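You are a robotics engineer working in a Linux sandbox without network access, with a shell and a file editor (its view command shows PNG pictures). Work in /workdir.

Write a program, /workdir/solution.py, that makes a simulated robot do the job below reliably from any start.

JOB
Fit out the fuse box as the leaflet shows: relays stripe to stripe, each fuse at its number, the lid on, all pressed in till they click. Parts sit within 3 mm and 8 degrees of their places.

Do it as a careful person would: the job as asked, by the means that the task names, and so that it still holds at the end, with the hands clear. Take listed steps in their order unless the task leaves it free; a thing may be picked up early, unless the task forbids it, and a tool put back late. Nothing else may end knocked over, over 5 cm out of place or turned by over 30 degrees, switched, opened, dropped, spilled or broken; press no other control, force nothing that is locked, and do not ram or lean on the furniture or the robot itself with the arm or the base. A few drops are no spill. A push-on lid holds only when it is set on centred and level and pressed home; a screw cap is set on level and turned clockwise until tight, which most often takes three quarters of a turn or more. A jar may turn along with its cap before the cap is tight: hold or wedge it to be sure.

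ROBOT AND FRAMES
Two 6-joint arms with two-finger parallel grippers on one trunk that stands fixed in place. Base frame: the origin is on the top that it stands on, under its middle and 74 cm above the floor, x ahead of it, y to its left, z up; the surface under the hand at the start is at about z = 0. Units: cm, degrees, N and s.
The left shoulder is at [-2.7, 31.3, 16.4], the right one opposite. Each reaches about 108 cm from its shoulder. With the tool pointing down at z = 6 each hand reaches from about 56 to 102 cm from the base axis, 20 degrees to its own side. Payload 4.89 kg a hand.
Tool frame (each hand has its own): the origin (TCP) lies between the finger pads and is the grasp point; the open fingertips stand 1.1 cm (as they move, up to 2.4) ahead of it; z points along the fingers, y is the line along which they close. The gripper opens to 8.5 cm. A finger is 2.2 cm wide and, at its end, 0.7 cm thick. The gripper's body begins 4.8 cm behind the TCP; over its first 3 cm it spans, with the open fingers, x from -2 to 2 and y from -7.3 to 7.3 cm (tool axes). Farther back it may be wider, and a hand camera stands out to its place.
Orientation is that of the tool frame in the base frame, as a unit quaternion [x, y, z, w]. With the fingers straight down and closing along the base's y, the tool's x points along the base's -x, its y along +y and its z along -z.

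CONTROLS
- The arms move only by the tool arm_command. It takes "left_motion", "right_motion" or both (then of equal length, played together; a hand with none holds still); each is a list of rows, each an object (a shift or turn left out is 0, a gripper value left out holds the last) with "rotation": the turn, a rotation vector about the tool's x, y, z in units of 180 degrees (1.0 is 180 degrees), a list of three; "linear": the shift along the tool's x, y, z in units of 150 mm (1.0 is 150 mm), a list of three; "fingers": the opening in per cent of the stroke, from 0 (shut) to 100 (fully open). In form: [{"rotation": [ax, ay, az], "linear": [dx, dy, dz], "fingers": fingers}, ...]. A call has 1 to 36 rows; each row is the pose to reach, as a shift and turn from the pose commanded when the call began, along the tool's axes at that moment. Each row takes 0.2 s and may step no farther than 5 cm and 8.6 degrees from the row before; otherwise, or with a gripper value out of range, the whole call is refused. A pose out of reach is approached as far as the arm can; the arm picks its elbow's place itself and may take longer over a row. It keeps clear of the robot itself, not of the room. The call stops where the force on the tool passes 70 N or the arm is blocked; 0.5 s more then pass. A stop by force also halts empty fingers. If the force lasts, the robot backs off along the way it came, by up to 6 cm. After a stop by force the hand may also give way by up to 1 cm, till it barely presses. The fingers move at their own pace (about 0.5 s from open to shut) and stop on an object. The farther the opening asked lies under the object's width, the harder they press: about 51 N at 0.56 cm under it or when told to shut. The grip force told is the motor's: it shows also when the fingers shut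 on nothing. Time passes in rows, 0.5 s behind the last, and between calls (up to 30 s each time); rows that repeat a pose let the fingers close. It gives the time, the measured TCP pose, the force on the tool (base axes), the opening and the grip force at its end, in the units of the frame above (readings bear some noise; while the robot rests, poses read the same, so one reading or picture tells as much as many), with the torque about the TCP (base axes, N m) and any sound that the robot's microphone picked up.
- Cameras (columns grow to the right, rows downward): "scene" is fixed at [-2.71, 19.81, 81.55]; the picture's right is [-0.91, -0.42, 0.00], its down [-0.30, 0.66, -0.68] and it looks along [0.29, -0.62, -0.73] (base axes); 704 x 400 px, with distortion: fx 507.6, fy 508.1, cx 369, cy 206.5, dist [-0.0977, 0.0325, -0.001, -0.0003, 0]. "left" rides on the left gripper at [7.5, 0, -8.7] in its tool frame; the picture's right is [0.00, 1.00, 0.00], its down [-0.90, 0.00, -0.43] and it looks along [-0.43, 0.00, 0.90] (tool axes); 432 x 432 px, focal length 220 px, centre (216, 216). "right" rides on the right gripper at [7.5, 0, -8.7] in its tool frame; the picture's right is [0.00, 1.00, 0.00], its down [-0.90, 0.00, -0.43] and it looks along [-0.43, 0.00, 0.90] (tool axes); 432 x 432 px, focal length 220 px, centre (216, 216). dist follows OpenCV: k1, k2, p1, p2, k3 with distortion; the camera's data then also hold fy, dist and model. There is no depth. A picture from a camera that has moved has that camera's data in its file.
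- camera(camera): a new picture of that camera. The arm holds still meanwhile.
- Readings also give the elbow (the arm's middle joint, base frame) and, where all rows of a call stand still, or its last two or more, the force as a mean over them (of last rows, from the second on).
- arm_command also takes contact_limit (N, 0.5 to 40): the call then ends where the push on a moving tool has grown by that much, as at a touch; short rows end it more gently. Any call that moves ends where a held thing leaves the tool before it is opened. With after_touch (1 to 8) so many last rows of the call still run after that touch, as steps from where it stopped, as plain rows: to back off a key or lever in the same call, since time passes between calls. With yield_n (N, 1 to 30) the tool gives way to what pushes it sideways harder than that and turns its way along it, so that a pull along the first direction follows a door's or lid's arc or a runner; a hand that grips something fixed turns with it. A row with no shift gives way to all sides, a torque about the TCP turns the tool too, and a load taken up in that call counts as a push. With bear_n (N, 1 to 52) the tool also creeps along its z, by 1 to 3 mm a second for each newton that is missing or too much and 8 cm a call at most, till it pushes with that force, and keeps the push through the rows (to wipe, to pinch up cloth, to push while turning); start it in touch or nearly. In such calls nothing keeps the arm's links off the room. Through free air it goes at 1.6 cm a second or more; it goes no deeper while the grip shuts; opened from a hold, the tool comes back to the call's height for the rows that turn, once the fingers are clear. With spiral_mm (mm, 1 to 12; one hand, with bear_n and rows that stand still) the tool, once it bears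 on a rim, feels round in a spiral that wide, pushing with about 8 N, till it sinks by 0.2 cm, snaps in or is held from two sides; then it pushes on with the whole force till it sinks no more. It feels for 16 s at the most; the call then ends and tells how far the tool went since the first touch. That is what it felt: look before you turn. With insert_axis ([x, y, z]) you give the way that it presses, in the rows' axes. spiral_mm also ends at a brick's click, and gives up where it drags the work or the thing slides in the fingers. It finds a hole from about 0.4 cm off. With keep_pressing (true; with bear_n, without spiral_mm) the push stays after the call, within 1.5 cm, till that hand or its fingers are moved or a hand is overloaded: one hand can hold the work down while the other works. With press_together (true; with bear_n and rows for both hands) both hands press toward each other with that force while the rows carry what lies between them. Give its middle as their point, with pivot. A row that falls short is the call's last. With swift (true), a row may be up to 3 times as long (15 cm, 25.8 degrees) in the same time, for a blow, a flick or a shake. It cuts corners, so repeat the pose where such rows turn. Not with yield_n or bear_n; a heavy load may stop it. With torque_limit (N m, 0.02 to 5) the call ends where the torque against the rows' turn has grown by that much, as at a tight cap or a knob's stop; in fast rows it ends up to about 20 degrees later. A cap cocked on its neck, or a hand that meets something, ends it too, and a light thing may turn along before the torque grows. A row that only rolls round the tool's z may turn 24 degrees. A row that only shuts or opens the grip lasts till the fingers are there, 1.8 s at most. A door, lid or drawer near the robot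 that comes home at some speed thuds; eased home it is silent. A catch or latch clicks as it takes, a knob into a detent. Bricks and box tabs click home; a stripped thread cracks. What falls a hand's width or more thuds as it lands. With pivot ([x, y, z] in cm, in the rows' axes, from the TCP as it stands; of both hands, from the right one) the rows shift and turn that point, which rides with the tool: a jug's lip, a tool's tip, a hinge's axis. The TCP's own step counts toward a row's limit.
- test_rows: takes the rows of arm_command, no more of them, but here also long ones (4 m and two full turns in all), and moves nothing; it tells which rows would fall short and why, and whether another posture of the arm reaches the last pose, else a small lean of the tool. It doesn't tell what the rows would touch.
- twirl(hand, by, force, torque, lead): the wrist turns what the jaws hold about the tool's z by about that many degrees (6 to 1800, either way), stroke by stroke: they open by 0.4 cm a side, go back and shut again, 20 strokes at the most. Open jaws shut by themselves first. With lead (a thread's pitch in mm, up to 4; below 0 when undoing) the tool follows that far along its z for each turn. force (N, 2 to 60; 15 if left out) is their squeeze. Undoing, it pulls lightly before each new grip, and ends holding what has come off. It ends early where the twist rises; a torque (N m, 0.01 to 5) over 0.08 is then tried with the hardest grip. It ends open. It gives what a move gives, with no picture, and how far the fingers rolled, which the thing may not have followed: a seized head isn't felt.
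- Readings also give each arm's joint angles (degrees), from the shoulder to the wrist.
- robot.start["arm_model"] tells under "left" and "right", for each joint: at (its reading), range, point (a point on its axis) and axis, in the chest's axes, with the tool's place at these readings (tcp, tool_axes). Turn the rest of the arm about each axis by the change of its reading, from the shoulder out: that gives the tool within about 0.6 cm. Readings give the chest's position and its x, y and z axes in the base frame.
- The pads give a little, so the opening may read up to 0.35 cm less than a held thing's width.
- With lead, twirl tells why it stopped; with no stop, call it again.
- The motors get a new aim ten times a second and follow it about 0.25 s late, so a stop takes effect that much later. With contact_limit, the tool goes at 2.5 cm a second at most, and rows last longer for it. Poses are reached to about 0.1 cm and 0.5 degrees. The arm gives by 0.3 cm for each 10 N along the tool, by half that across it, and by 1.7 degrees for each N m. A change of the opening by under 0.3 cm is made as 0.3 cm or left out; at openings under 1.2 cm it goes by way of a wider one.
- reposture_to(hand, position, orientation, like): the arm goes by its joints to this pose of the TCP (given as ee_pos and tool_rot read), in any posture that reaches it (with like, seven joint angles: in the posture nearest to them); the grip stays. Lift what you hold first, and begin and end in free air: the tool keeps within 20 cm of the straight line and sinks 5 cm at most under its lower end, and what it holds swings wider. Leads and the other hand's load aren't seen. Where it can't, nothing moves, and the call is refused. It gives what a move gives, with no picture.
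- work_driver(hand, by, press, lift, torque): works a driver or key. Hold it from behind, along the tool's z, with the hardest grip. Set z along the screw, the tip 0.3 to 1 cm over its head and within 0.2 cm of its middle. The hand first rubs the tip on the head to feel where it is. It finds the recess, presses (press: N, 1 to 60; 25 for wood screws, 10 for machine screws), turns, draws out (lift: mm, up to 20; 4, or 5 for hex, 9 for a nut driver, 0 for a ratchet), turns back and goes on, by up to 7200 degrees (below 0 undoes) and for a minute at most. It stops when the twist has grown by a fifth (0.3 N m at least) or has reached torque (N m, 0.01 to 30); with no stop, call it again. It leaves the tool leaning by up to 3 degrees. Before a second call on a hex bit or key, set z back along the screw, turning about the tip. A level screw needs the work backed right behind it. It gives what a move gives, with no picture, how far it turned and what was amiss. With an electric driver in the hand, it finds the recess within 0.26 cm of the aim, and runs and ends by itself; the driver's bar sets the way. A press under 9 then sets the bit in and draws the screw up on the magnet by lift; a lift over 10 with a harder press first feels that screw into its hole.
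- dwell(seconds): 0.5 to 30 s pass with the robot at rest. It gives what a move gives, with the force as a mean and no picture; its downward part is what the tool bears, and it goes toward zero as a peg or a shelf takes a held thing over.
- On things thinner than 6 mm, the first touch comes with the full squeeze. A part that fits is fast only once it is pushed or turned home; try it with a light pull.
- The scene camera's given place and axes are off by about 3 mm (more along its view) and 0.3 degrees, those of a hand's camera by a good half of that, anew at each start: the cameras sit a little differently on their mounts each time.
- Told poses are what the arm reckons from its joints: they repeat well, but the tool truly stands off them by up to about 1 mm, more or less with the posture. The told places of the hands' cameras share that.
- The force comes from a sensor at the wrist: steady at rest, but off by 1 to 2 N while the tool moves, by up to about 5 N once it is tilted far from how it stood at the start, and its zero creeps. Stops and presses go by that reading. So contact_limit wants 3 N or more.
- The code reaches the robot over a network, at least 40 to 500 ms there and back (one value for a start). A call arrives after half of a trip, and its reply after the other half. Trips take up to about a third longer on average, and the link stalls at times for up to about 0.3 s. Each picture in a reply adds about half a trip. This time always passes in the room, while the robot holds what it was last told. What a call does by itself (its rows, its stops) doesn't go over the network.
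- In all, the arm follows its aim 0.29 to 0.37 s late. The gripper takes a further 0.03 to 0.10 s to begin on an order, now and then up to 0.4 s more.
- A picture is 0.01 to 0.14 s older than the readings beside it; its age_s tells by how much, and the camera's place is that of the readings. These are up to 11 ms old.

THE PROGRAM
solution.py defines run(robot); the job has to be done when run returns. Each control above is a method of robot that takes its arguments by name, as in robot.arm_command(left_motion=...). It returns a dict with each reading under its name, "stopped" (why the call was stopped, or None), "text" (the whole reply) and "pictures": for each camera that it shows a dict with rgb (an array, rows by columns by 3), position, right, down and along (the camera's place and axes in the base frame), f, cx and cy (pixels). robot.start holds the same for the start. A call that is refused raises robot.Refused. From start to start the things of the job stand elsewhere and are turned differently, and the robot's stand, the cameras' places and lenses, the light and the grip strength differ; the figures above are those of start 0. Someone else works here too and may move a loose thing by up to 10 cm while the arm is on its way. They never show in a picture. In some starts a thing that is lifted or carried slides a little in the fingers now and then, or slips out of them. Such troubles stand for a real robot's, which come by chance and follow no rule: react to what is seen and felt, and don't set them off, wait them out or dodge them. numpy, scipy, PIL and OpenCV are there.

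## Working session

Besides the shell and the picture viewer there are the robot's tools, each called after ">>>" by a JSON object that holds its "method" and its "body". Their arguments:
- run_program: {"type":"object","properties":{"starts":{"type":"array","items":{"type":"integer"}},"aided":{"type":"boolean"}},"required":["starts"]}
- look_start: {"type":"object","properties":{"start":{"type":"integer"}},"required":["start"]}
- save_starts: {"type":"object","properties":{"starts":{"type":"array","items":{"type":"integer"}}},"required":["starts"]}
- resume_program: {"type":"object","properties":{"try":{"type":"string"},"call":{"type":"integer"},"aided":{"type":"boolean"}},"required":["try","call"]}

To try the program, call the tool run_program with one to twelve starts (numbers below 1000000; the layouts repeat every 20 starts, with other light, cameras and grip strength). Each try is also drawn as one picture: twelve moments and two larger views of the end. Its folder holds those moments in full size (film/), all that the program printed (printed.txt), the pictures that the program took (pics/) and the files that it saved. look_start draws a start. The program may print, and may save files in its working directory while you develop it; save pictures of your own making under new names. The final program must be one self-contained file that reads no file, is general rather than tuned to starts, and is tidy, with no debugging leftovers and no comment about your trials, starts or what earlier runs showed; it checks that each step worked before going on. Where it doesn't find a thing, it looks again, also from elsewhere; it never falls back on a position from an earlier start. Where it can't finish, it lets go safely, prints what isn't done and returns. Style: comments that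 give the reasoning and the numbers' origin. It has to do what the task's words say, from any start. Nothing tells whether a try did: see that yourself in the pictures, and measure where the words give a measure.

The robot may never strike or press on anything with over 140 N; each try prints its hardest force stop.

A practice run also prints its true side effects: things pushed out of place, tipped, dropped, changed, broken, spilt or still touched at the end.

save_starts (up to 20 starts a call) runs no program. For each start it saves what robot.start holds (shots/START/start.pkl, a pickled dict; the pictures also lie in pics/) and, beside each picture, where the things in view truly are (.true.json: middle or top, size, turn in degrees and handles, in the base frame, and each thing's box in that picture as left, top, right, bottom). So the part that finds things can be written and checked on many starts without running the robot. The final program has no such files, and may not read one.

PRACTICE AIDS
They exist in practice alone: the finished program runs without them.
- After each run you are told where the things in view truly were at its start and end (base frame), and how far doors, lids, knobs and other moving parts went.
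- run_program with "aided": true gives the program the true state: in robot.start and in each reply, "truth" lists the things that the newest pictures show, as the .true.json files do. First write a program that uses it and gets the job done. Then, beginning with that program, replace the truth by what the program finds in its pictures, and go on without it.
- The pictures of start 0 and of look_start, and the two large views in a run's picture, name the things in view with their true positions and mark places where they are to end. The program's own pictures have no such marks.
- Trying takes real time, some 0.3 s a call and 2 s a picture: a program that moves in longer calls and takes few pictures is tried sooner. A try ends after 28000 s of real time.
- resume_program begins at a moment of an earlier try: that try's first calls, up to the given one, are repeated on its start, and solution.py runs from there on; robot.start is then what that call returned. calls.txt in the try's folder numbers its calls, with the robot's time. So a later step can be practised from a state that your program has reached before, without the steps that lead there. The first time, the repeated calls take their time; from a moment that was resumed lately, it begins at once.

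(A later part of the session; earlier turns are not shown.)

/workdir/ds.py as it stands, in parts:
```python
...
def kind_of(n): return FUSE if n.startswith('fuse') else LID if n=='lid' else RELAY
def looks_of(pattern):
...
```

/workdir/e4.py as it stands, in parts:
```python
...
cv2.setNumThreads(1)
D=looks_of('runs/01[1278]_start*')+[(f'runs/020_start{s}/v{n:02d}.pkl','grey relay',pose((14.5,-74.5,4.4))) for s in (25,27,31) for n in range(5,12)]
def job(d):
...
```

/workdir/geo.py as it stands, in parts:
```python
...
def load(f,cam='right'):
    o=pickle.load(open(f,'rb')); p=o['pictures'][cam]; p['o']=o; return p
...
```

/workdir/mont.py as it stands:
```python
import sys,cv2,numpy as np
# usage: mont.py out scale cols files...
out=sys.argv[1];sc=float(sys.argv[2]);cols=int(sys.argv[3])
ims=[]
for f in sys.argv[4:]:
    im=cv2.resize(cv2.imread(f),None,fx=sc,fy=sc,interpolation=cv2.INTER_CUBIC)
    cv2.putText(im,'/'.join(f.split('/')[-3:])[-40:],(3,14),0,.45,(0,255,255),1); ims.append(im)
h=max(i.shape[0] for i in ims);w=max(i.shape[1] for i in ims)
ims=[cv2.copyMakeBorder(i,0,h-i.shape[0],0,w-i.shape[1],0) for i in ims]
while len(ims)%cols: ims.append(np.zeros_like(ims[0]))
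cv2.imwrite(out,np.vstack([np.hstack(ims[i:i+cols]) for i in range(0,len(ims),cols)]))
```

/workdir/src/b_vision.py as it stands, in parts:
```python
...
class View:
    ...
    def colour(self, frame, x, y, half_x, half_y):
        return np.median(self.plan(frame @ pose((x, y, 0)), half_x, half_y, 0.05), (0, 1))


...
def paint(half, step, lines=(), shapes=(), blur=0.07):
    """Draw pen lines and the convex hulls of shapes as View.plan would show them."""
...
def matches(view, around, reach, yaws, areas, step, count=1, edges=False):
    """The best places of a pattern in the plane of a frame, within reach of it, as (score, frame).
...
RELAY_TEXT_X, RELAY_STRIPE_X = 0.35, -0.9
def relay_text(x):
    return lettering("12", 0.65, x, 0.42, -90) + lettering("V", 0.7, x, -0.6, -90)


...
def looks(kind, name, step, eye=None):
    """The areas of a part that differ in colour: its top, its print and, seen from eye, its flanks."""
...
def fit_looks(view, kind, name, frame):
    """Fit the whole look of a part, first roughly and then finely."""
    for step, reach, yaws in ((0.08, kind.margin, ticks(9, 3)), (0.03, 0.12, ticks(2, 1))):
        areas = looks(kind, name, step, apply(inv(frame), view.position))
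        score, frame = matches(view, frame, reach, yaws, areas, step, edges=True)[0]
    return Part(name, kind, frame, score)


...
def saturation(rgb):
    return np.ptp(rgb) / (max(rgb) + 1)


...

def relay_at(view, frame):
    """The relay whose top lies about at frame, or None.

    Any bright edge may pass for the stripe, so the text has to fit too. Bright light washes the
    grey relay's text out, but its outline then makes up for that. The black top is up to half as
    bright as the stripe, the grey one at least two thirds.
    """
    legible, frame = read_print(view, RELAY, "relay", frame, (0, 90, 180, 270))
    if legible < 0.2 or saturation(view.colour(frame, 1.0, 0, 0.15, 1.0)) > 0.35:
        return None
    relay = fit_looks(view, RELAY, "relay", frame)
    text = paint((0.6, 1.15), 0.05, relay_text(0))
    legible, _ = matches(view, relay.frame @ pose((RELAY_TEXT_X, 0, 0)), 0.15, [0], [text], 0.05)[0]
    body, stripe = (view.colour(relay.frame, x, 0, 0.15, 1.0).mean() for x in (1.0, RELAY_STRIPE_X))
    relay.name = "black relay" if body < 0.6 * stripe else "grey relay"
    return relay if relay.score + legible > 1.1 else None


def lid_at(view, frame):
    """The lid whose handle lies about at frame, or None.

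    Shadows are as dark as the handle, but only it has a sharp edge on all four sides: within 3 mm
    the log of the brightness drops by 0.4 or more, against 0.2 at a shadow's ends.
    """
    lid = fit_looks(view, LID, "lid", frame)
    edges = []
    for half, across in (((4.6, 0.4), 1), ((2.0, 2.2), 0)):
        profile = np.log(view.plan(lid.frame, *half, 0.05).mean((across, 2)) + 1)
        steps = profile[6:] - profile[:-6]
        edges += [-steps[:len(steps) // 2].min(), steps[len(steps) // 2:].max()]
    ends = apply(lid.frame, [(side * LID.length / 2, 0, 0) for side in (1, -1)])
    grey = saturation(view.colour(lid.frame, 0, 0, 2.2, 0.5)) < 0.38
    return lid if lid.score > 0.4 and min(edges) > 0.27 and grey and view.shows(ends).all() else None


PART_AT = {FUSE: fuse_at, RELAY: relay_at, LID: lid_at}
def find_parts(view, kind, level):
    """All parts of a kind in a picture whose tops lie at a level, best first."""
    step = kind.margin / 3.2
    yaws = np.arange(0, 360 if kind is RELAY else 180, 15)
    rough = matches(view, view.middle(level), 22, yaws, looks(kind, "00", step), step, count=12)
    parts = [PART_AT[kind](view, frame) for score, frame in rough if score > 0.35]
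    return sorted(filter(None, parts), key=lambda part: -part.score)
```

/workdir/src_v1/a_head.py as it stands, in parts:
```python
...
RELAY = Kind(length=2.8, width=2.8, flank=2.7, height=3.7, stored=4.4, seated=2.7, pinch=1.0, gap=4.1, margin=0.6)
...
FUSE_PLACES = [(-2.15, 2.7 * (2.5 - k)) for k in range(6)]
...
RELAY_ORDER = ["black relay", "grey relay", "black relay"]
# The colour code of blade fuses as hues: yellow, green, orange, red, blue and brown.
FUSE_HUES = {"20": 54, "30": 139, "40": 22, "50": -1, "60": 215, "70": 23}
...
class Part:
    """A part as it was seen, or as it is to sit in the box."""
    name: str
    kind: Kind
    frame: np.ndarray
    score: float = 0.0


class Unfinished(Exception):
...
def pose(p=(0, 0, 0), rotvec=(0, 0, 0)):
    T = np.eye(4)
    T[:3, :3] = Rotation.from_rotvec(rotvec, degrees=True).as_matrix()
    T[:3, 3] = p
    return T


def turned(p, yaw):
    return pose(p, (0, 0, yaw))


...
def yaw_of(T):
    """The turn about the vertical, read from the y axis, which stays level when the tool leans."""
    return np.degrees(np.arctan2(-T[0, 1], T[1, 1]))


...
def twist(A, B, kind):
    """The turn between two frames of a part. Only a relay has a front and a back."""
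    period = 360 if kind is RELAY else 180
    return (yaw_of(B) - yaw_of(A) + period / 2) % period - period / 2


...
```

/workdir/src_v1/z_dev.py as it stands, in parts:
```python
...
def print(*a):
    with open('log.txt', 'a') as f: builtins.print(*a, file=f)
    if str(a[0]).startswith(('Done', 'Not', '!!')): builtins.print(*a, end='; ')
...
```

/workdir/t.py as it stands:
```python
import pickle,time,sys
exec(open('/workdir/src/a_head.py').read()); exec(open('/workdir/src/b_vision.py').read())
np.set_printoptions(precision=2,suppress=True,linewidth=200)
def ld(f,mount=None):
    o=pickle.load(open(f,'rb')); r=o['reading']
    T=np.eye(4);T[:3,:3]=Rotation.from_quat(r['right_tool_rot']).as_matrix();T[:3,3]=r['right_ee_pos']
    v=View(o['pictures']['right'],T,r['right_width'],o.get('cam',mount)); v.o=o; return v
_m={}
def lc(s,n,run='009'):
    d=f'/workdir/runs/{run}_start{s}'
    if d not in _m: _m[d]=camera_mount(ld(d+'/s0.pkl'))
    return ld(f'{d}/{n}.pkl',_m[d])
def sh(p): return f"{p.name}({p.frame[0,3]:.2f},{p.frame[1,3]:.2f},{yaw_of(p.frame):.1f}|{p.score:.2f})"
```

```bash
cd /workdir && diff -r src src_v1 | head -60; ls runs | tail -8; grep -h "plan" runs/018_start23/log.txt; sed -n '/== black relay/,/== grey/p' runs/018_start23/log.txt | cut -c1-200; sed -n '/== lid/,$p' runs/018_start23/log.txt | cut -c1-200
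```

```text
diff -r src/b_vision.py src_v1/b_vision.py
99c99
< def matches(view, around, reach, yaws, areas, step, count=1, edges=False):
---
> def matches(view, around, reach, yaws, areas, step, count=1):
104,105c104
<     it. A little noise is added to that variance to keep blank patches out. With edges, only detail
<     under about 4 mm counts, which leaves out the soft border of a shadow.
---
>     it. Three grey levels of noise are added to that variance to keep blank patches out.
107,111d105
<     def detail(image):
<         return image - cv2.GaussianBlur(image, (0, 0), 0.4 / step, borderType=cv2.BORDER_REPLICATE) if edges else image
< 
<     areas = [detail(area) for area in areas]
<     noise = 2 if edges else 3    # grey levels
120c114
<         plan = detail(view.plan(frame, *half, step))
---
>         plan = view.plan(frame, *half, step)
123c117
<         score = (explained.sum(-1) / (variance + noise ** 2).sum(-1))[rows // 2:-(rows // 2), cols // 2:-(cols // 2)]
---
>         score = (explained.sum(-1) / (variance + 3 ** 2).sum(-1))[rows // 2:-(rows // 2), cols // 2:-(cols // 2)]
213c207
<         score, frame = matches(view, frame, reach, yaws, areas, step, edges=True)[0]
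---
>         score, frame = matches(view, frame, reach, yaws, areas, step)[0]
018_start30
018_start31
018_start32
018_start33
018_start34
020_start25
020_start27
020_start31
  plan black relay(14.51,-62.39,4.4,-0.0|0.88) lean 10 yaws 0 0
  plan grey relay(14.47,-74.44,4.4,-0.0|0.89) lean 10 yaws 0 0
  plan black relay(14.42,-68.47,4.4,-0.0|0.84) lean 10 yaws 0 0
  plan fuse 40(16.85,-27.26,4.0,2.0|0.84) lean 38 yaws 2 0
  plan fuse 20(16.90,-17.71,4.0,1.0|0.88) lean 10 yaws 1 0
  plan fuse 60(23.09,-22.46,4.0,-0.0|0.88) lean 10 yaws 0 0
  plan fuse 30(16.90,-22.46,4.0,-0.0|0.84) lean 10 yaws 0 0
  plan fuse 70(23.06,-27.26,4.0,3.0|0.88) lean 10 yaws 3 0
  plan fuse 50(23.09,-17.68,4.0,3.0|0.86) lean 10 yaws 3 0
  plan lid(28.01,-70.65,6.5,110.0|0.91) lean 0 yaws -70 -90
== black relay
  plan black relay(14.51,-62.39,4.4,-0.0|0.88) lean 10 yaws 0 0
  40s n9 [ 14.81 -62.37   9.33] err [ 0.04  0.02 -0.05] F [-0.2, 0.1, 0.4] w 4.09   
  look v05 [ 14.81 -62.37   9.33] 
  close black relay(14.41,-62.46,4.4,-0.0|0.86)
  44s n5 [ 14.64 -62.49   4.87] err [-0.03 -0.03 -0.01] F [-0.3, 0.1, 0.5] w 4.09 ['contact_limit']  
  45s n2 [ 14.64 -62.49   4.88] err [0.   0.   0.01] F [-0.3, -0.1, 0.6] w 2.8   
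  46s n4 [ 14.64 -62.47   6.83] err [ 0.    0.02 -0.05] F [-0.3, 0.2, -0.6] w 2.8   
  50s n13 [ 33.86 -39.66  11.11] err [ 0.1  -0.08  0.13] F [-0.4, 0.0, 0.2] w 2.8   
  51s n3 [ 33.79 -39.59  10.25] err [ 0.03 -0.01 -0.03] F [-0.5, 0.1, 0.0] w 2.8 ['contact_limit']  
  56s n18 [ 33.71 -39.62   7.47] err [-0.08 -0.03 -2.78] F [-17.2, 4.1, 45.9] w 2.8 ['bear_n'] {'heard': 'snap'} 
  58s n8 [ 33.69 -39.64   7.48] err [-0.02 -0.02  0.01] F [-2.7, 2.2, 2.1] w 2.8 ['bear_n']  
  60s n2 [ 33.75 -39.66   7.48] err [ 0.06 -0.02  0.  ] F [-0.3, 0.1, 0.4] w 4.17   
  61s n4 [ 33.75 -39.6   11.98] err [0.   0.06 0.  ] F [-0.3, 0.2, -0.9] w 4.17   
  look v06 [ 33.75 -39.6   11.98] 
== grey relay
== black relay
  plan black relay(14.42,-68.47,4.4,-0.0|0.84) lean 10 yaws 0 0
  90s n11 [ 14.63 -68.45   9.53] err [-0.05  0.02  0.15] F [-0.4, 0.0, 0.6] w 4.17   
  look v09 [ 14.63 -68.45   9.53] 
  close black relay(14.42,-68.52,4.4,-0.0|0.85)
  93s n5 [ 14.64 -68.52   4.84] err [-0.04 -0.   -0.04] F [-0.7, 0.1, 0.5] w 4.17 ['contact_limit']  
  95s n2 [ 14.65 -68.49   4.85] err [0.01 0.03 0.01] F [-0.9, 0.1, 0.1] w 2.8   
  96s n4 [ 14.67 -68.48   6.85] err [0.02 0.01 0.  ] F [-0.7, 0.0, -0.9] w 2.8   
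  99s n12 [ 33.76 -50.46  11.07] err [ 0.   -0.08  0.12] F [-0.4, 0.0, 0.0] w 2.8   
  101s n3 [ 33.79 -50.44  10.28] err [ 0.03 -0.06  0.03] F [-0.2, 0.4, 0.3] w 2.8 ['contact_limit']  
  105s n18 [ 33.68 -50.43   7.4 ] err [-0.11  0.01 -2.88] F [-16.6, 7.9, 45.8] w 2.8 ['bear_n'] {'heard': 'snap'} 
  108s n8 [ 33.68 -50.43   7.4 ] err [0. 0. 0.] F [-5.4, 0.8, 2.3] w 2.8 ['bear_n']  
  109s n2 [ 33.68 -50.43   7.4 ] err [0. 0. 0.] F [-0.2, 0.2, 0.0] w 4.17   
  111s n4 [ 33.77 -50.38  11.96] err [0.09 0.05 0.06] F [-0.2, 0.1, -0.6] w 4.17   
  look v10 [ 33.77 -50.38  11.96] 
== fuse 40
  out of reach
  out of reach
  plan fuse 40(16.85,-27.26,4.0,2.0|0.84) lean 38 yaws 2 0
  115s n12 [ 17.74 -27.23   9.  ] err [-0.03  0.    0.12] F [-1.1, 0.1, -0.3] w 1.96   
  look v11 [ 17.74 -27.23   9.  ] 
  close fuse 40(16.85,-27.26,4.0,1.0|0.78)
  118s n5 [ 17.77 -27.23   4.37] err [-0.    0.02 -0.01] F [-1.7, 0.3, 1.0] w 1.96 ['contact_limit']  
  120s n2 [ 17.78 -27.23   4.38] err [0.01 0.   0.01] F [-0.7, 0.5, 0.0] w 0.91   
  121s n4 [ 17.8  -27.25   6.37] err [ 0.02 -0.02 -0.01] F [-1.3, 0.3, -1.4] w 0.91   
  124s n11 [ 28.78 -38.25  10.46] err [ 0.02 -0.02 -0.02] F [-1.2, 0.1, -0.5] w 0.91   
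  126s n3 [ 28.76 -38.25   9.75] err [ 0.   -0.02 -0.03] F [-1.0, 0.4, -0.5] w 0.91 ['contact_limit']  
  130s n18 [ 28.77 -38.26   6.98] err [ 0.01 -0.01 -2.77] F [-10.0, 1.6, 46.4] w 0.91 ['bear_n'] {'heard': 'snap'} 
  132s n8 [ 28.75 -38.26   6.98] err [-0.02  0.    0.  ] F [-1.8, 0.2, 4.3] w 0.91 ['bear_n']  
  134s n2 [ 28.74 -38.26   6.98] err [-0.01  0.    0.  ] F [-1.3, 0.3, 0.0] w 1.96   
  136s n4 [ 28.7  -38.21  11.42] err [-0.04  0.05 -0.06] F [-1.3, 0.1, -1.4] w 1.96   
  look v12 [ 28.7  -38.21  11.42] 
== fuse 20
  plan fuse 20(16.90,-17.71,4.0,1.0|0.88) lean 10 yaws 1 0
  139s n11 [ 17.08 -17.77   9.23] err [-0.08 -0.07  0.05] F [-0.6, 0.3, 0.7] w 1.96   
  look v13 [ 17.08 -17.77   9.23] 
  close fuse 20(16.90,-17.71,4.0,-0.0|0.84)
  142s n5 [ 17.17 -17.7    4.66] err [ 0.01  0.01 -0.02] F [-0.4, -0.2, 0.3] w 1.96 ['contact_limit']  
  144s n2 [ 17.17 -17.7    4.66] err [0. 0. 0.] F [-0.3, -0.1, 0.7] w 0.91   
  145s n4 [ 17.17 -17.7    6.67] err [-0.    0.    0.01] F [0.0, 0.3, -0.7] w 0.91   
  149s n12 [ 28.04 -40.94  10.76] err [-0.05 -0.01 -0.  ] F [-0.1, -0.2, 0.1] w 0.91   
  150s n3 [ 28.03 -40.96  10.08] err [-0.06 -0.03  0.02] F [-0.5, 0.0, 0.8] w 0.91 ['contact_limit']  
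  154s n18 [ 28.09 -40.95   7.26] err [ 0.06  0.01 -2.82] F [-14.5, 4.5, 46.0] w 0.91 ['bear_n'] {'heard': 'snap'} 
  157s n8 [ 28.09 -40.95   7.26] err [0. 0. 0.] F [-1.5, 0.5, 3.8] w 0.91 ['bear_n']  
  158s n2 [ 28.09 -40.98   7.16] err [ 0.   -0.03 -0.1 ] F [0.0, -1.5, 0.5] w 1.96   
  160s n4 [ 28.11 -40.96  11.67] err [0.02 0.02 0.01] F [-0.8, 0.1, -0.8] w 1.96   
  look v14 [ 28.11 -40.96  11.67] 
== fuse 60
  plan fuse 60(23.09,-22.46,4.0,-0.0|0.88) lean 10 yaws 0 0
  163s n10 [ 23.31 -22.42   9.24] err [-0.04  0.04  0.06] F [-0.2, 0.0, 0.4] w 1.96   
  look v15 [ 23.31 -22.42   9.24] 
  close fuse 60(23.09,-22.48,4.0,-0.0|0.87)
  166s n5 [ 23.36 -22.48   4.63] err [ 0.01 -0.   -0.05] F [-0.7, -0.2, 0.1] w 1.96 ['contact_limit']  
  168s n2 [ 23.35 -22.48   4.63] err [-0.01  0.    0.  ] F [-0.5, -0.1, 0.4] w 0.91   
  169s n4 [ 23.34 -22.49   6.61] err [-0.01 -0.01 -0.02] F [-0.3, -0.3, -0.8] w 0.91   
  172s n11 [ 28.12 -43.63  10.79] err [0.03 0.   0.06] F [-0.4, 0.3, 0.6] w 0.91   
  174s n3 [ 28.14 -43.64  10.08] err [ 0.05 -0.01  0.05] F [-0.4, 0.1, 0.2] w 0.91 ['contact_limit']  
  178s n18 [ 28.09 -43.67   7.23] err [-0.05 -0.03 -2.85] F [-16.8, 3.7, 46.1] w 0.91 ['bear_n'] {'heard': 'snap'} 
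  180s n8 [ 28.09 -43.67   7.23] err [0. 0. 0.] F [-4.2, -1.5, 4.2] w 0.91 ['bear_n']  
  182s n2 [ 28.09 -43.7    7.23] err [ 0.   -0.03  0.  ] F [-0.6, -1.1, 0.3] w 1.96   
  184s n4 [ 28.11 -43.66  11.65] err [ 0.02  0.04 -0.08] F [-0.6, 0.1, -0.8] w 1.96   
  look v16 [ 28.11 -43.66  11.65] 
== fuse 30
  plan fuse 30(16.90,-22.46,4.0,-0.0|0.84) lean 10 yaws 0 0
  187s n11 [ 17.11 -22.45   9.26] err [-0.05  0.01  0.08] F [-0.3, 0.2, 0.9] w 1.96   
  look v17 [ 17.11 -22.45   9.26] 
  close fuse 30(16.90,-22.48,4.0,-1.0|0.84)
  190s n5 [ 17.15 -22.46   4.68] err [-0.01  0.02  0.  ] F [-0.8, 0.1, 0.4] w 1.96 ['contact_limit']  
  192s n2 [ 17.16 -22.45   4.61] err [ 0.01  0.01 -0.07] F [-0.8, -0.2, 0.2] w 0.91   
  193s n4 [ 17.14 -22.45   6.63] err [-0.02  0.    0.02] F [-0.4, 0.1, -0.5] w 0.91   
  197s n14 [ 28.13 -46.32  10.64] err [ 0.05  0.01 -0.07] F [-0.4, 0.0, 0.2] w 0.91   
  198s n3 [ 28.14 -46.32  10.02] err [0.06 0.01 0.01] F [-0.6, 0.1, 0.4] w 0.91 ['contact_limit']  
  203s n18 [ 28.07 -46.36   7.22] err [-0.07 -0.04 -2.8 ] F [-16.2, 4.8, 46.1] w 0.91 ['bear_n'] {'heard': 'snap'} 
  205s n8 [ 28.07 -46.35   7.22] err [0.   0.01 0.  ] F [-3.6, -2.0, 1.7] w 0.91 ['bear_n']  
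  207s n2 [ 28.07 -46.38   7.22] err [ 0.   -0.03  0.  ] F [-0.2, -1.0, 0.4] w 1.96   
  208s n4 [ 28.08 -46.34  11.74] err [0.01 0.04 0.02] F [-0.5, 0.0, -0.5] w 1.96   
  look v18 [ 28.08 -46.34  11.74] 
== fuse 70
  plan fuse 70(23.06,-27.26,4.0,3.0|0.88) lean 10 yaws 3 0
  212s n11 [ 23.28 -27.28   9.14] err [-0.04 -0.03 -0.04] F [-0.6, -0.1, 0.4] w 1.96   
  look v19 [ 23.28 -27.28   9.14] 
  close fuse 70(23.07,-27.31,4.0,0.0|0.70)
  215s n5 [ 23.33 -27.3    4.74] err [0.   0.01 0.06] F [-0.8, 0.0, 0.3] w 1.96 ['contact_limit']  
  216s n2 [ 23.33 -27.3    4.75] err [0.   0.   0.01] F [-0.4, 0.4, 0.5] w 0.91   
  218s n4 [ 23.32 -27.31   6.72] err [-0.01 -0.01 -0.03] F [-0.4, 0.0, -0.4] w 0.91   
  221s n12 [ 28.06 -49.05  10.87] err [-0.03 -0.02  0.02] F [-0.4, -0.2, 0.1] w 0.91   
  223s n3 [ 28.18 -49.02  10.12] err [ 0.09  0.01 -0.03] F [-0.8, -0.1, 0.5] w 0.91 ['contact_limit']  
  227s n18 [ 28.05 -49.06   7.32] err [-0.13 -0.04 -2.8 ] F [-15.0, 5.7, 45.3] w 0.91 ['bear_n'] {'heard': 'snap'} 
  230s n8 [ 28.05 -49.05   7.32] err [0.   0.01 0.  ] F [-4.1, -1.7, 4.6] w 0.91 ['bear_n']  
  231s n2 [ 28.05 -49.07   7.32] err [ 0.   -0.02  0.  ] F [-0.4, -1.4, 0.3] w 1.96   
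  233s n4 [ 28.14 -49.02  11.75] err [ 0.09  0.05 -0.07] F [-0.4, 0.1, -0.5] w 1.96   
  look v20 [ 28.14 -49.02  11.75] 
== fuse 50
  plan fuse 50(23.09,-17.68,4.0,3.0|0.86) lean 10 yaws 3 0
  236s n12 [ 23.23 -17.67   9.36] err [-0.12 -0.01  0.18] F [-0.5, -0.1, 0.4] w 1.96   
  look v21 [ 23.23 -17.67   9.36] 
  close fuse 50(23.08,-17.70,4.0,-0.0|0.83)
  240s n5 [ 23.4  -17.71   4.67] err [ 0.06 -0.01 -0.01] F [-0.1, 0.2, 0.2] w 1.96 ['contact_limit']  
  241s n2 [ 23.4  -17.71   4.68] err [0.   0.   0.01] F [-0.1, -0.1, 0.4] w 0.91   
  243s n4 [ 23.45 -17.67   6.68] err [0.05 0.04 0.  ] F [-0.4, 0.1, -0.6] w 0.91   
  246s n14 [ 27.92 -51.78  10.98] err [-0.23 -0.05  0.2 ] F [-0.4, 0.0, 0.3] w 0.91   
  248s n3 [ 28.16 -51.7   10.03] err [ 0.01  0.03 -0.05] F [-0.2, 0.2, 0.1] w 0.91 ['contact_limit']  
  252s n18 [ 28.11 -51.76   7.27] err [-0.05 -0.06 -2.76] F [-14.5, 6.7, 44.9] w 0.91 ['bear_n'] {'heard': 'snap'} 
  255s n8 [ 28.11 -51.75   7.27] err [0.   0.01 0.  ] F [-3.7, -1.4, 1.2] w 0.91 ['bear_n']  
  256s n2 [ 28.17 -51.75   7.2 ] err [ 0.06  0.   -0.07] F [1.2, -2.3, 0.1] w 1.96   
  258s n4 [ 28.13 -51.69  11.73] err [-0.04  0.06  0.03] F [-0.5, -0.3, -0.4] w 1.96   
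  look v22 [ 28.13 -51.69  11.73] 
== lid
  plan lid(28.01,-70.65,6.5,110.0|0.91) lean 0 yaws -70 -90
  262s n15 [ 28.13 -70.68  11.83] err [ 0.12 -0.03  0.03] F [-0.4, 0.4, 0.1] w 4.48   
  look v23 [ 28.13 -70.68  11.83] 
  close lid(28.12,-70.73,6.5,110.0|0.95)
  265s n5 [ 28.1  -70.68   7.36] err [-0.02  0.05  0.06] F [-0.2, -0.1, 0.5] w 4.48 ['contact_limit']  
  267s n2 [ 28.1  -70.69   7.37] err [ 0.   -0.01  0.01] F [-0.1, 0.1, 0.1] w 1.61   
  268s n5 [ 28.09 -70.73   9.32] err [-0.01 -0.04 -0.05] F [-0.1, 0.1, -1.5] w 1.61   
  272s n12 [ 29.97 -44.83  15.88] err [-0.01  0.11 -0.09] F [0.1, -0.5, -0.9] w 1.61   
  274s n4 [ 29.98 -44.97  13.75] err [ 0.   -0.03 -0.02] F [-0.1, -0.1, -0.1] w 1.61 ['contact_limit']  
  278s n18 [ 29.98 -44.89  10.96] err [ 0.    0.08 -2.79] F [-8.0, 10.8, 43.7] w 1.61 ['bear_n'] {'heard': 'snap'} 
  280s n8 [ 29.97 -44.89  10.96] err [-0.01  0.    0.  ] F [3.6, 2.3, 0.9] w 1.61 ['bear_n']  
  282s n2 [ 29.97 -44.89  10.95] err [ 0.    0.   -0.01] F [0.3, -0.2, 0.8] w 4.51   
  284s n4 [ 29.95 -44.92  15.46] err [-0.02 -0.03  0.01] F [0.1, -0.3, -0.2] w 4.51   
  look v24 [ 29.95 -44.92  15.46] 
Done: three relays, six fuses and the lid have clicked in.
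  286s n4 [ 29.98 -44.96  24.03] err [ 0.03 -0.04  0.03] F [0.1, -0.2, -0.4] w 4.51   
== lid
  plan lid(28.01,-70.65,6.5,110.0|0.91) lean 0 yaws -70 -90
  262s n15 [ 28.13 -70.68  11.83] err [ 0.12 -0.03  0.03] F [-0.4, 0.4, 0.1] w 4.48   
  look v23 [ 28.13 -70.68  11.83] 
  close lid(28.12,-70.73,6.5,110.0|0.95)
  265s n5 [ 28.1  -70.68   7.36] err [-0.02  0.05  0.06] F [-0.2, -0.1, 0.5] w 4.48 ['contact_limit']  
  267s n2 [ 28.1  -70.69   7.37] err [ 0.   -0.01  0.01] F [-0.1, 0.1, 0.1] w 1.61   
  268s n5 [ 28.09 -70.73   9.32] err [-0.01 -0.04 -0.05] F [-0.1, 0.1, -1.5] w 1.61   
  272s n12 [ 29.97 -44.83  15.88] err [-0.01  0.11 -0.09] F [0.1, -0.5, -0.9] w 1.61   
  274s n4 [ 29.98 -44.97  13.75] err [ 0.   -0.03 -0.02] F [-0.1, -0.1, -0.1] w 1.61 ['contact_limit']  
  278s n18 [ 29.98 -44.89  10.96] err [ 0.    0.08 -2.79] F [-8.0, 10.8, 43.7] w 1.61 ['bear_n'] {'heard': 'snap'} 
  280s n8 [ 29.97 -44.89  10.96] err [-0.01  0.    0.  ] F [3.6, 2.3, 0.9] w 1.61 ['bear_n']  
  282s n2 [ 29.97 -44.89  10.95] err [ 0.    0.   -0.01] F [0.3, -0.2, 0.8] w 4.51   
  284s n4 [ 29.95 -44.92  15.46] err [-0.02 -0.03  0.01] F [0.1, -0.3, -0.2] w 4.51   
  look v24 [ 29.95 -44.92  15.46] 
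Done: three relays, six fuses and the lid have clicked in.
  286s n4 [ 29.98 -44.96  24.03] err [ 0.03 -0.04  0.03] F [0.1, -0.2, -0.4] w 4.51   
```

```bash
cd /workdir && grep -l "slipped\|!! gone" runs/*/log.txt; grep -h "slipped\|!! gone" runs/01*/log.txt | sort | uniq -c; python3 - <<'EOF'
import pickle,glob
for f in sorted(glob.glob('shots/*/start.pkl')):
    s=pickle.load(open(f,'rb')); print(f.split('/')[1],s['left_ee_pos'],s['left_tool_rot'],s['right_ee_pos'],s['left_elbow'])
EOF
python3 mont.py /tmp/a.png 1.2 3 start0/pics/000_scene.png start0/pics/000_left.png runs/018_start27/pics/000_left.png runs/018_start27/film/$(ls runs/018_start27/film | sed -n 1p) runs/018_start31/pics/000_left.png runs/018_start25/pics/000_left.png
```

```text
runs/012_start22/log.txt
runs/018_start25/log.txt
runs/018_start31/log.txt
      3 !! gone grey relay
      1 Not done: the lid slipped out of the fingers
0 [46.72, -8.2, 25.46] [0.001, 1.0, 0.0, 0.0] [30.62, -77.86, 26.35] [16.89, 32.31, 56.29]
1 [38.51, -5.53, 28.49] [0.0, 1.0, 0.0, 0.001] [30.94, -78.17, 27.44] [10.91, 36.72, 58.3]
10 [47.01, -6.46, 28.21] [0.0, 1.0, 0.0, 0.0] [30.91, -78.12, 26.59] [15.9, 33.5, 56.79]
100 [38.75, -2.52, 32.41] [0.0, 1.0, 0.0, 0.0] [30.83, -78.06, 25.28] [9.0, 38.59, 58.7]
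101 [38.64, -3.97, 31.58] [0.0, 1.0, 0.0, 0.0] [15.52, -79.74, 34.73] [9.79, 37.82, 58.52]
102 [47.48, -0.24, 28.17] [0.001, 1.0, 0.0, 0.0] [31.43, -78.7, 26.62] [13.09, 36.69, 58.0]
103 [47.14, -5.99, 25.61] [0.0, 1.0, 0.0, 0.001] [52.73, -60.6, 27.14] [16.11, 33.51, 56.81]
104 [38.45, -5.44, 30.5] [0.0, 1.0, 0.0, 0.0] [14.89, -79.2, 32.11] [10.61, 36.91, 58.3]
105 [47.33, -3.86, 28.04] [0.0, 1.0, 0.0, -0.001] [30.46, -77.72, 30.35] [14.92, 34.8, 57.3]
106 [38.44, -5.73, 30.34] [0.0, 1.0, 0.0, 0.001] [31.89, -79.26, 28.88] [10.79, 36.69, 58.3]
107 [38.49, -5.27, 32.32] [0.0, 1.0, 0.0, 0.0] [31.87, -79.13, 26.48] [10.41, 37.11, 58.42]
108 [47.07, -6.03, 25.2] [0.0, 1.0, 0.001, -0.001] [14.24, -78.79, 33.84] [16.18, 33.41, 56.79]
109 [47.52, -1.09, 31.22] [0.0, 1.0, -0.001, 0.0] [31.46, -78.76, 34.12] [13.3, 36.39, 57.88]
11 [47.48, -0.77, 31.11] [0.0, 1.0, 0.0, 0.0] [31.07, -78.32, 35.76] [13.1, 36.61, 57.98]
110 [47.45, -0.55, 28.96] [0.0, 1.0, 0.0, 0.0] [15.56, -79.64, 34.14] [13.19, 36.6, 58.01]
111 [38.03, -7.61, 35.13] [0.0, 1.0, 0.0, -0.001] [31.02, -78.3, 26.74] [11.49, 35.72, 58.11]
112 [38.44, -5.75, 29.39] [0.0, 1.0, 0.001, 0.0] [45.21, -63.83, 28.5] [10.9, 36.59, 58.31]
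113 [46.99, -7.16, 27.5] [-0.001, 1.0, 0.0, 0.0] [37.41, -46.22, 29.55] [16.31, 33.0, 56.6]
114 [46.61, -9.11, 32.68] [0.001, 1.0, 0.0, 0.0] [14.23, -78.85, 32.75] [16.89, 32.12, 56.3]
115 [38.76, -2.66, 32.23] [0.001, 1.0, 0.0, 0.0] [14.35, -78.86, 33.39] [9.09, 38.49, 58.69]
116 [38.72, -3.5, 34.33] [0.0, 1.0, 0.0, 0.001] [29.56, -77.02, 25.56] [9.51, 38.1, 58.62]
117 [38.43, -5.0, 30.63] [0.001, 1.0, -0.001, 0.0] [15.21, -79.47, 30.48] [10.4, 37.18, 58.4]
118 [47.51, -0.32, 26.02] [0.0, 1.0, 0.0, 0.0] [29.94, -77.24, 26.38] [13.51, 36.4, 57.91]
119 [38.51, -5.14, 31.83] [0.001, 1.0, -0.001, 0.001] [13.05, -78.16, 32.92] [10.41, 37.2, 58.4]
12 [38.8, -2.18, 35.99] [0.002, 1.0, 0.0, 0.001] [14.89, -79.28, 31.8] [8.81, 38.8, 58.7]
13 [46.59, -9.02, 30.77] [0.0, 1.0, 0.0, 0.0] [31.31, -78.55, 31.34] [16.8, 32.09, 56.29]
14 [47.37, -2.94, 25.92] [0.0, 1.0, 0.0, 0.0] [31.15, -78.35, 32.0] [14.7, 35.09, 57.41]
15 [47.53, -1.37, 27.08] [0.0, 1.0, 0.001, -0.001] [31.27, -78.45, 35.27] [13.9, 36.0, 57.71]
16 [38.75, -1.77, 33.83] [0.001, 1.0, 0.001, 0.0] [13.8, -78.54, 31.55] [8.5, 39.01, 58.7]
17 [38.56, -4.8, 29.56] [-0.001, 1.0, 0.0, 0.0] [44.83, -65.68, 27.43] [10.41, 37.19, 58.4]
18 [38.52, -5.28, 34.49] [0.001, 1.0, -0.002, 0.0] [14.83, -79.17, 32.24] [10.4, 37.1, 58.39]
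19 [47.0, -7.08, 28.12] [0.0, 1.0, 0.0, 0.001] [12.74, -77.99, 34.9] [16.2, 33.12, 56.69]
2 [38.68, -3.75, 35.75] [0.0, 1.0, 0.0, 0.0] [15.92, -79.94, 32.04] [9.59, 37.89, 58.59]
3 [47.52, -1.76, 30.48] [-0.001, 1.0, 0.0, 0.001] [14.29, -78.87, 30.26] [13.69, 36.0, 57.8]
4 [47.35, -3.3, 29.46] [0.0, 1.0, 0.0, 0.0] [30.8, -78.07, 27.04] [14.5, 35.2, 57.51]
5 [47.22, -4.86, 29.77] [0.0, 1.0, 0.0, 0.0] [13.96, -78.69, 27.13] [15.19, 34.41, 57.21]
6 [47.3, -4.36, 26.54] [0.0, 1.0, 0.0, 0.0] [38.16, -41.11, 26.53] [15.3, 34.4, 57.21]
7 [47.51, -1.32, 25.34] [-0.001, 1.0, -0.001, 0.0] [14.42, -78.93, 28.99] [14.03, 35.9, 57.7]
8 [47.36, -2.39, 27.31] [0.001, 1.0, 0.0, 0.0] [15.5, -79.69, 29.1] [14.21, 35.52, 57.58]
9 [47.45, -1.2, 26.93] [0.0, 1.0, 0.0, 0.0] [14.35, -78.95, 29.56] [13.71, 36.09, 57.8]
```

View /tmp/a.png

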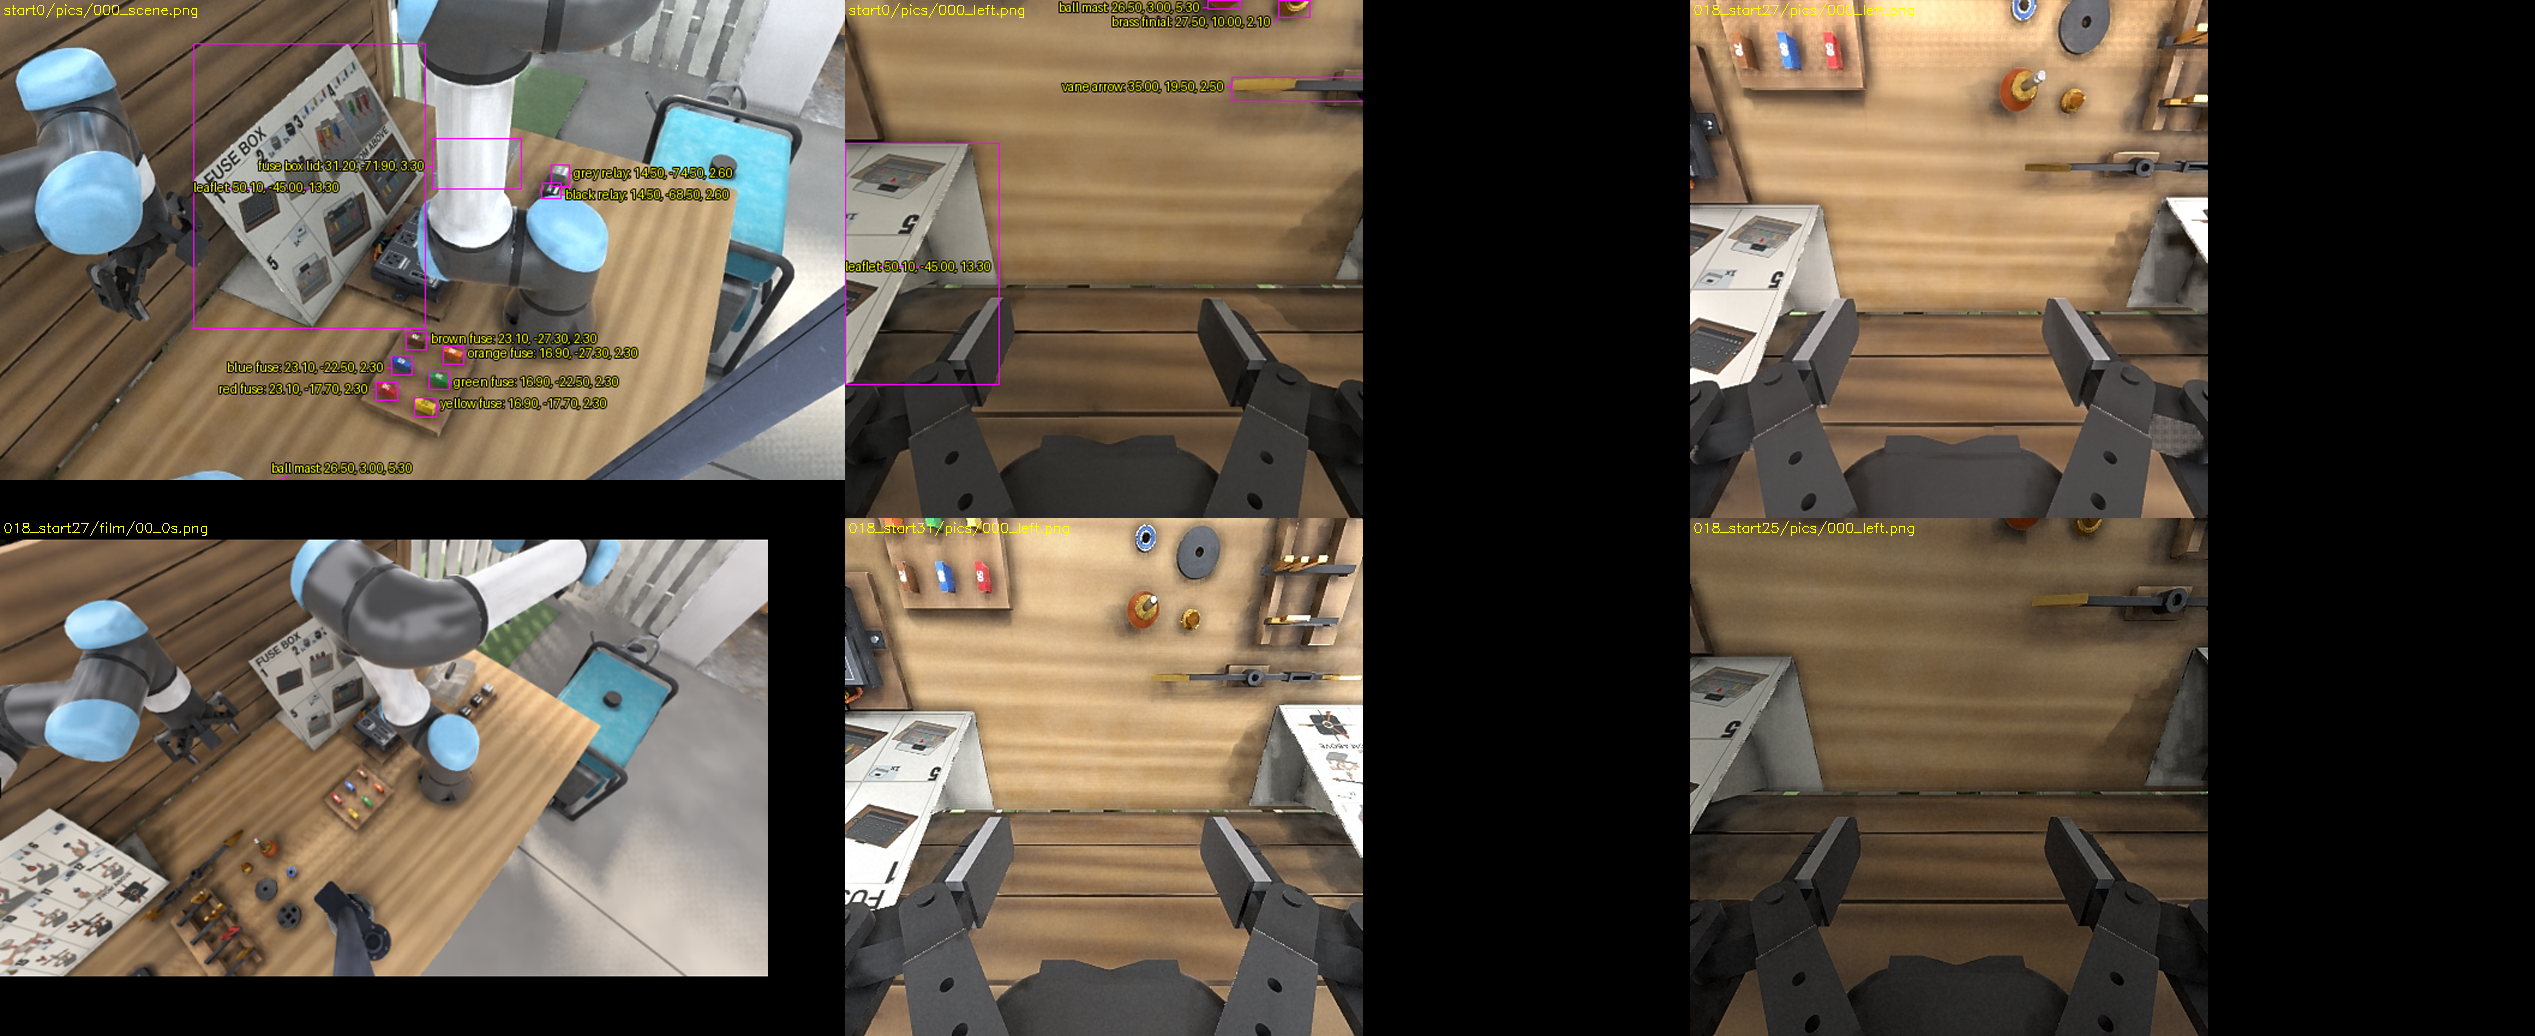

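```bash
cd /workdir && python3 - <<'EOF'
p='src/a_head.py'; s=open(p).read()
s=s.replace('''    frame: np.ndarray
    score: float = 0.0
''','''    frame: np.ndarray
    score: float = 0.0
    examined: bool = False    # its name was read from close by
''')
s=s.replace('''# The colour code of blade''','''UNREAD = "relay in glare"    # the name of a relay whose print is burnt out in the picture
# The colour code of blade''')
open(p,'w').write(s)

p='src/b_vision.py'; s=open(p).read()
a=s.index('def relay_at'); b=s.index('def lid_at')
s=s[:a]+'''def relay_at(view, frame):
    """The relay whose top lies about at frame, or None.

    Any bright edge may pass for the stripe, so the text decides which way round it stands: it
    scores 0.4 or more, and up to 0.3 when turned. The black top is up to half as bright as the
    stripe, the grey one two thirds or more. Sunlight may burn the grey one out to a white square.
    """
    if saturation(view.colour(frame, 0, 0, 1.0, 1.0)) > 0.35:
        return None
    text = [paint((0.6, 1.15), 0.05, relay_text(0))]
    fits = [fit_looks(view, RELAY, UNREAD, frame @ turned((0, 0, 0), turn)) for turn in (0, 90, 180, 270)]
    scores = [matches(view, fit.frame @ pose((RELAY_TEXT_X, 0, 0)), 0.15, [0], text, 0.05, edges=True)[0][0]
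              for fit in fits]
    legible, relay = max(scores), fits[np.argmax(scores)]
    body, stripe = (view.colour(relay.frame, x, 0, 0.15, 1.0).mean() for x in (1.0, RELAY_STRIPE_X))
    if legible > 0.35 and legible + relay.score > 0.85:
        relay.name = "black relay" if body < 0.6 * stripe else "grey relay"
        return relay
    square = min(fits, key=lambda fit: abs(yaw_of(fit.frame)))
    return square if body > 210 and square.score > 0.45 else None


'''+s[b:]
s=s.replace('''looks(kind, "00", step), step, count=12)
    parts = [PART_AT[kind](view, frame) for score, frame in rough if score > 0.35]''','''looks(kind, "00", step), step, count=10, edges=True)
    parts = [PART_AT[kind](view, frame) for score, frame in rough if score > 0.25]''')
open(p,'w').write(s)
EOF
cat > e6.py <<'EOF'
from ds import *
import multiprocessing as mp,os
cv2.setNumThreads(1)
SEAT={'fuse '+n:(27.85,-45+y,6.6) for n,(x,y) in zip('40 20 60 30 70 50'.split(),FUSE_PLACES)}
def seats():
    out=[]
    for d in sorted(glob.glob('runs/01[1278]_start*')):
        L=open(d+'/log.txt').read().split('\n== ')[1:]; nb=0
        for i,blk in enumerate(L):
            n=blk.split('\n')[0]
            if 'snap' not in blk: continue
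            m=re.findall(r'look (v\d+)',blk[blk.rindex('snap'):])
            if not m or 'Not done' in blk: continue
            fr=pose(SEAT[n]) if n in SEAT else turned((30,-45,10.1),90) if n=='lid' else pose((33.55,-45+5.4*(1-i),7.0))
            out.append((f'{d}/{m[0]}.pkl',n,fr,'seat'))
    return out
def job(d):
    f,n,fr,w=d; k=kind_of(n); p=PART_AT[k](ld(f),fr@pose((0.1,-0.1,0)))
    return (f,n,w,p and p.name,p and (p.score,*(p.frame-fr)[:2,3],twist(fr,p.frame,k)))
D=seats()+[(*d,'close') for d in looks_of('runs/01[1278]_start*')]+[(f'runs/020_start{s}/v{n:02d}.pkl','grey relay',pose((14.5,-74.5,4.4)),'close') for s in (25,27,31) for n in range(5,15)]
with mp.Pool(2) as P: R=P.map(job,D)
for w in('close','seat'):
  for g in ('black','grey','fuse','lid'):
    S=[r for r in R if r[1].startswith(g) and r[2]==w]; ok=[r for r in S if r[3]==r[1]]
    A=np.array([r[4] for r in ok])
    print(w,g,len(ok),'/',len(S),'score',np.percentile(A[:,0],[0,10,50]),'dx',np.percentile(A[:,1],[0,50,100]),'dy',np.percentile(A[:,2],[0,50,100]),'yaw',np.percentile(A[:,3],[0,100]))
    for r in [r for r in S if r[3]!=r[1]][:14]: print('    ',r[0][5:],r[1],r[3],r[4] and np.array(r[4]))
EOF
time python3 e6.py
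```

```text
close black 40 / 40 score [0.77 0.86 0.89] dx [-0.11 -0.06  0.02] dy [-0.05  0.01  0.11] yaw [-1.  1.]
close grey 39 / 53 score [0.46 0.51 0.76] dx [-0.17 -0.06  0.02] dy [-0.07 -0.02  0.09] yaw [-1.  1.]
     018_start25/v13.pkl grey relay relay in glare [ 0.46 -0.09 -0.05  0.  ]
     018_start25/v14.pkl grey relay relay in glare [0.64 0.02 0.01 0.  ]
     018_start25/v15.pkl grey relay relay in glare [ 0.56 -0.01 -0.02  1.  ]
     018_start25/v23.pkl grey relay relay in glare [ 0.61  0.02 -0.02  0.  ]
     018_start25/v24.pkl grey relay relay in glare [ 0.58 -0.01  0.01  0.  ]
     020_start25/v08.pkl grey relay None None
     020_start25/v12.pkl grey relay relay in glare [ 0.62 -0.03 -0.09 -1.  ]
     020_start25/v13.pkl grey relay relay in glare [ 0.54  0.02 -0.07  1.  ]
     020_start27/v13.pkl grey relay relay in glare [ 0.64  0.02 -0.05  0.  ]
     020_start31/v05.pkl grey relay relay in glare [0.65 0.02 0.03 0.  ]
     020_start31/v06.pkl grey relay relay in glare [ 0.68 -0.01 -0.02  0.  ]
     020_start31/v09.pkl grey relay relay in glare [ 0.6  -0.06  0.01  0.  ]
     020_start31/v12.pkl grey relay relay in glare [ 0.65  0.02 -0.07 -1.  ]
     020_start31/v13.pkl grey relay relay in glare [ 0.53  0.02 -0.02 -1.  ]
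close fuse 102 / 102 score [0.71 0.76 0.82] dx [-0.15  0.    0.07] dy [-0.05  0.    0.08] yaw [-2.  2.]
close lid 17 / 17 score [0.79 0.81 0.86] dx [-0.02  0.02  0.13] dy [-0.19 -0.06  0.1 ] yaw [-1.  1.]
seat black 39 / 39 score [0.82 0.85 0.88] dx [-0.38 -0.06  0.07] dy [-0.37  0.01  0.14] yaw [-1.  1.]
seat grey 16 / 18 score [0.71 0.72 0.77] dx [-0.22 -0.07  0.1 ] dy [-0.31  0.01  0.09] yaw [-1.  1.]
     012_start17/v08.pkl grey relay black relay [ 0.75 -0.03 -0.02  0.  ]
     018_start29/v08.pkl grey relay black relay [ 0.76 -0.09  0.01 -1.  ]
seat fuse 108 / 108 score [0.74 0.77 0.82] dx [-0.33 -0.03  0.05] dy [-0.32  0.    0.08] yaw [-1.  2.]
seat lid 15 / 15 score [0.68 0.7  0.73] dx [-0.09 -0.01  0.07] dy [-0.22 -0.01  0.1 ] yaw [0. 0.]
real	1m0.948s
user	1m49.391s
sys	0m1.676s
```

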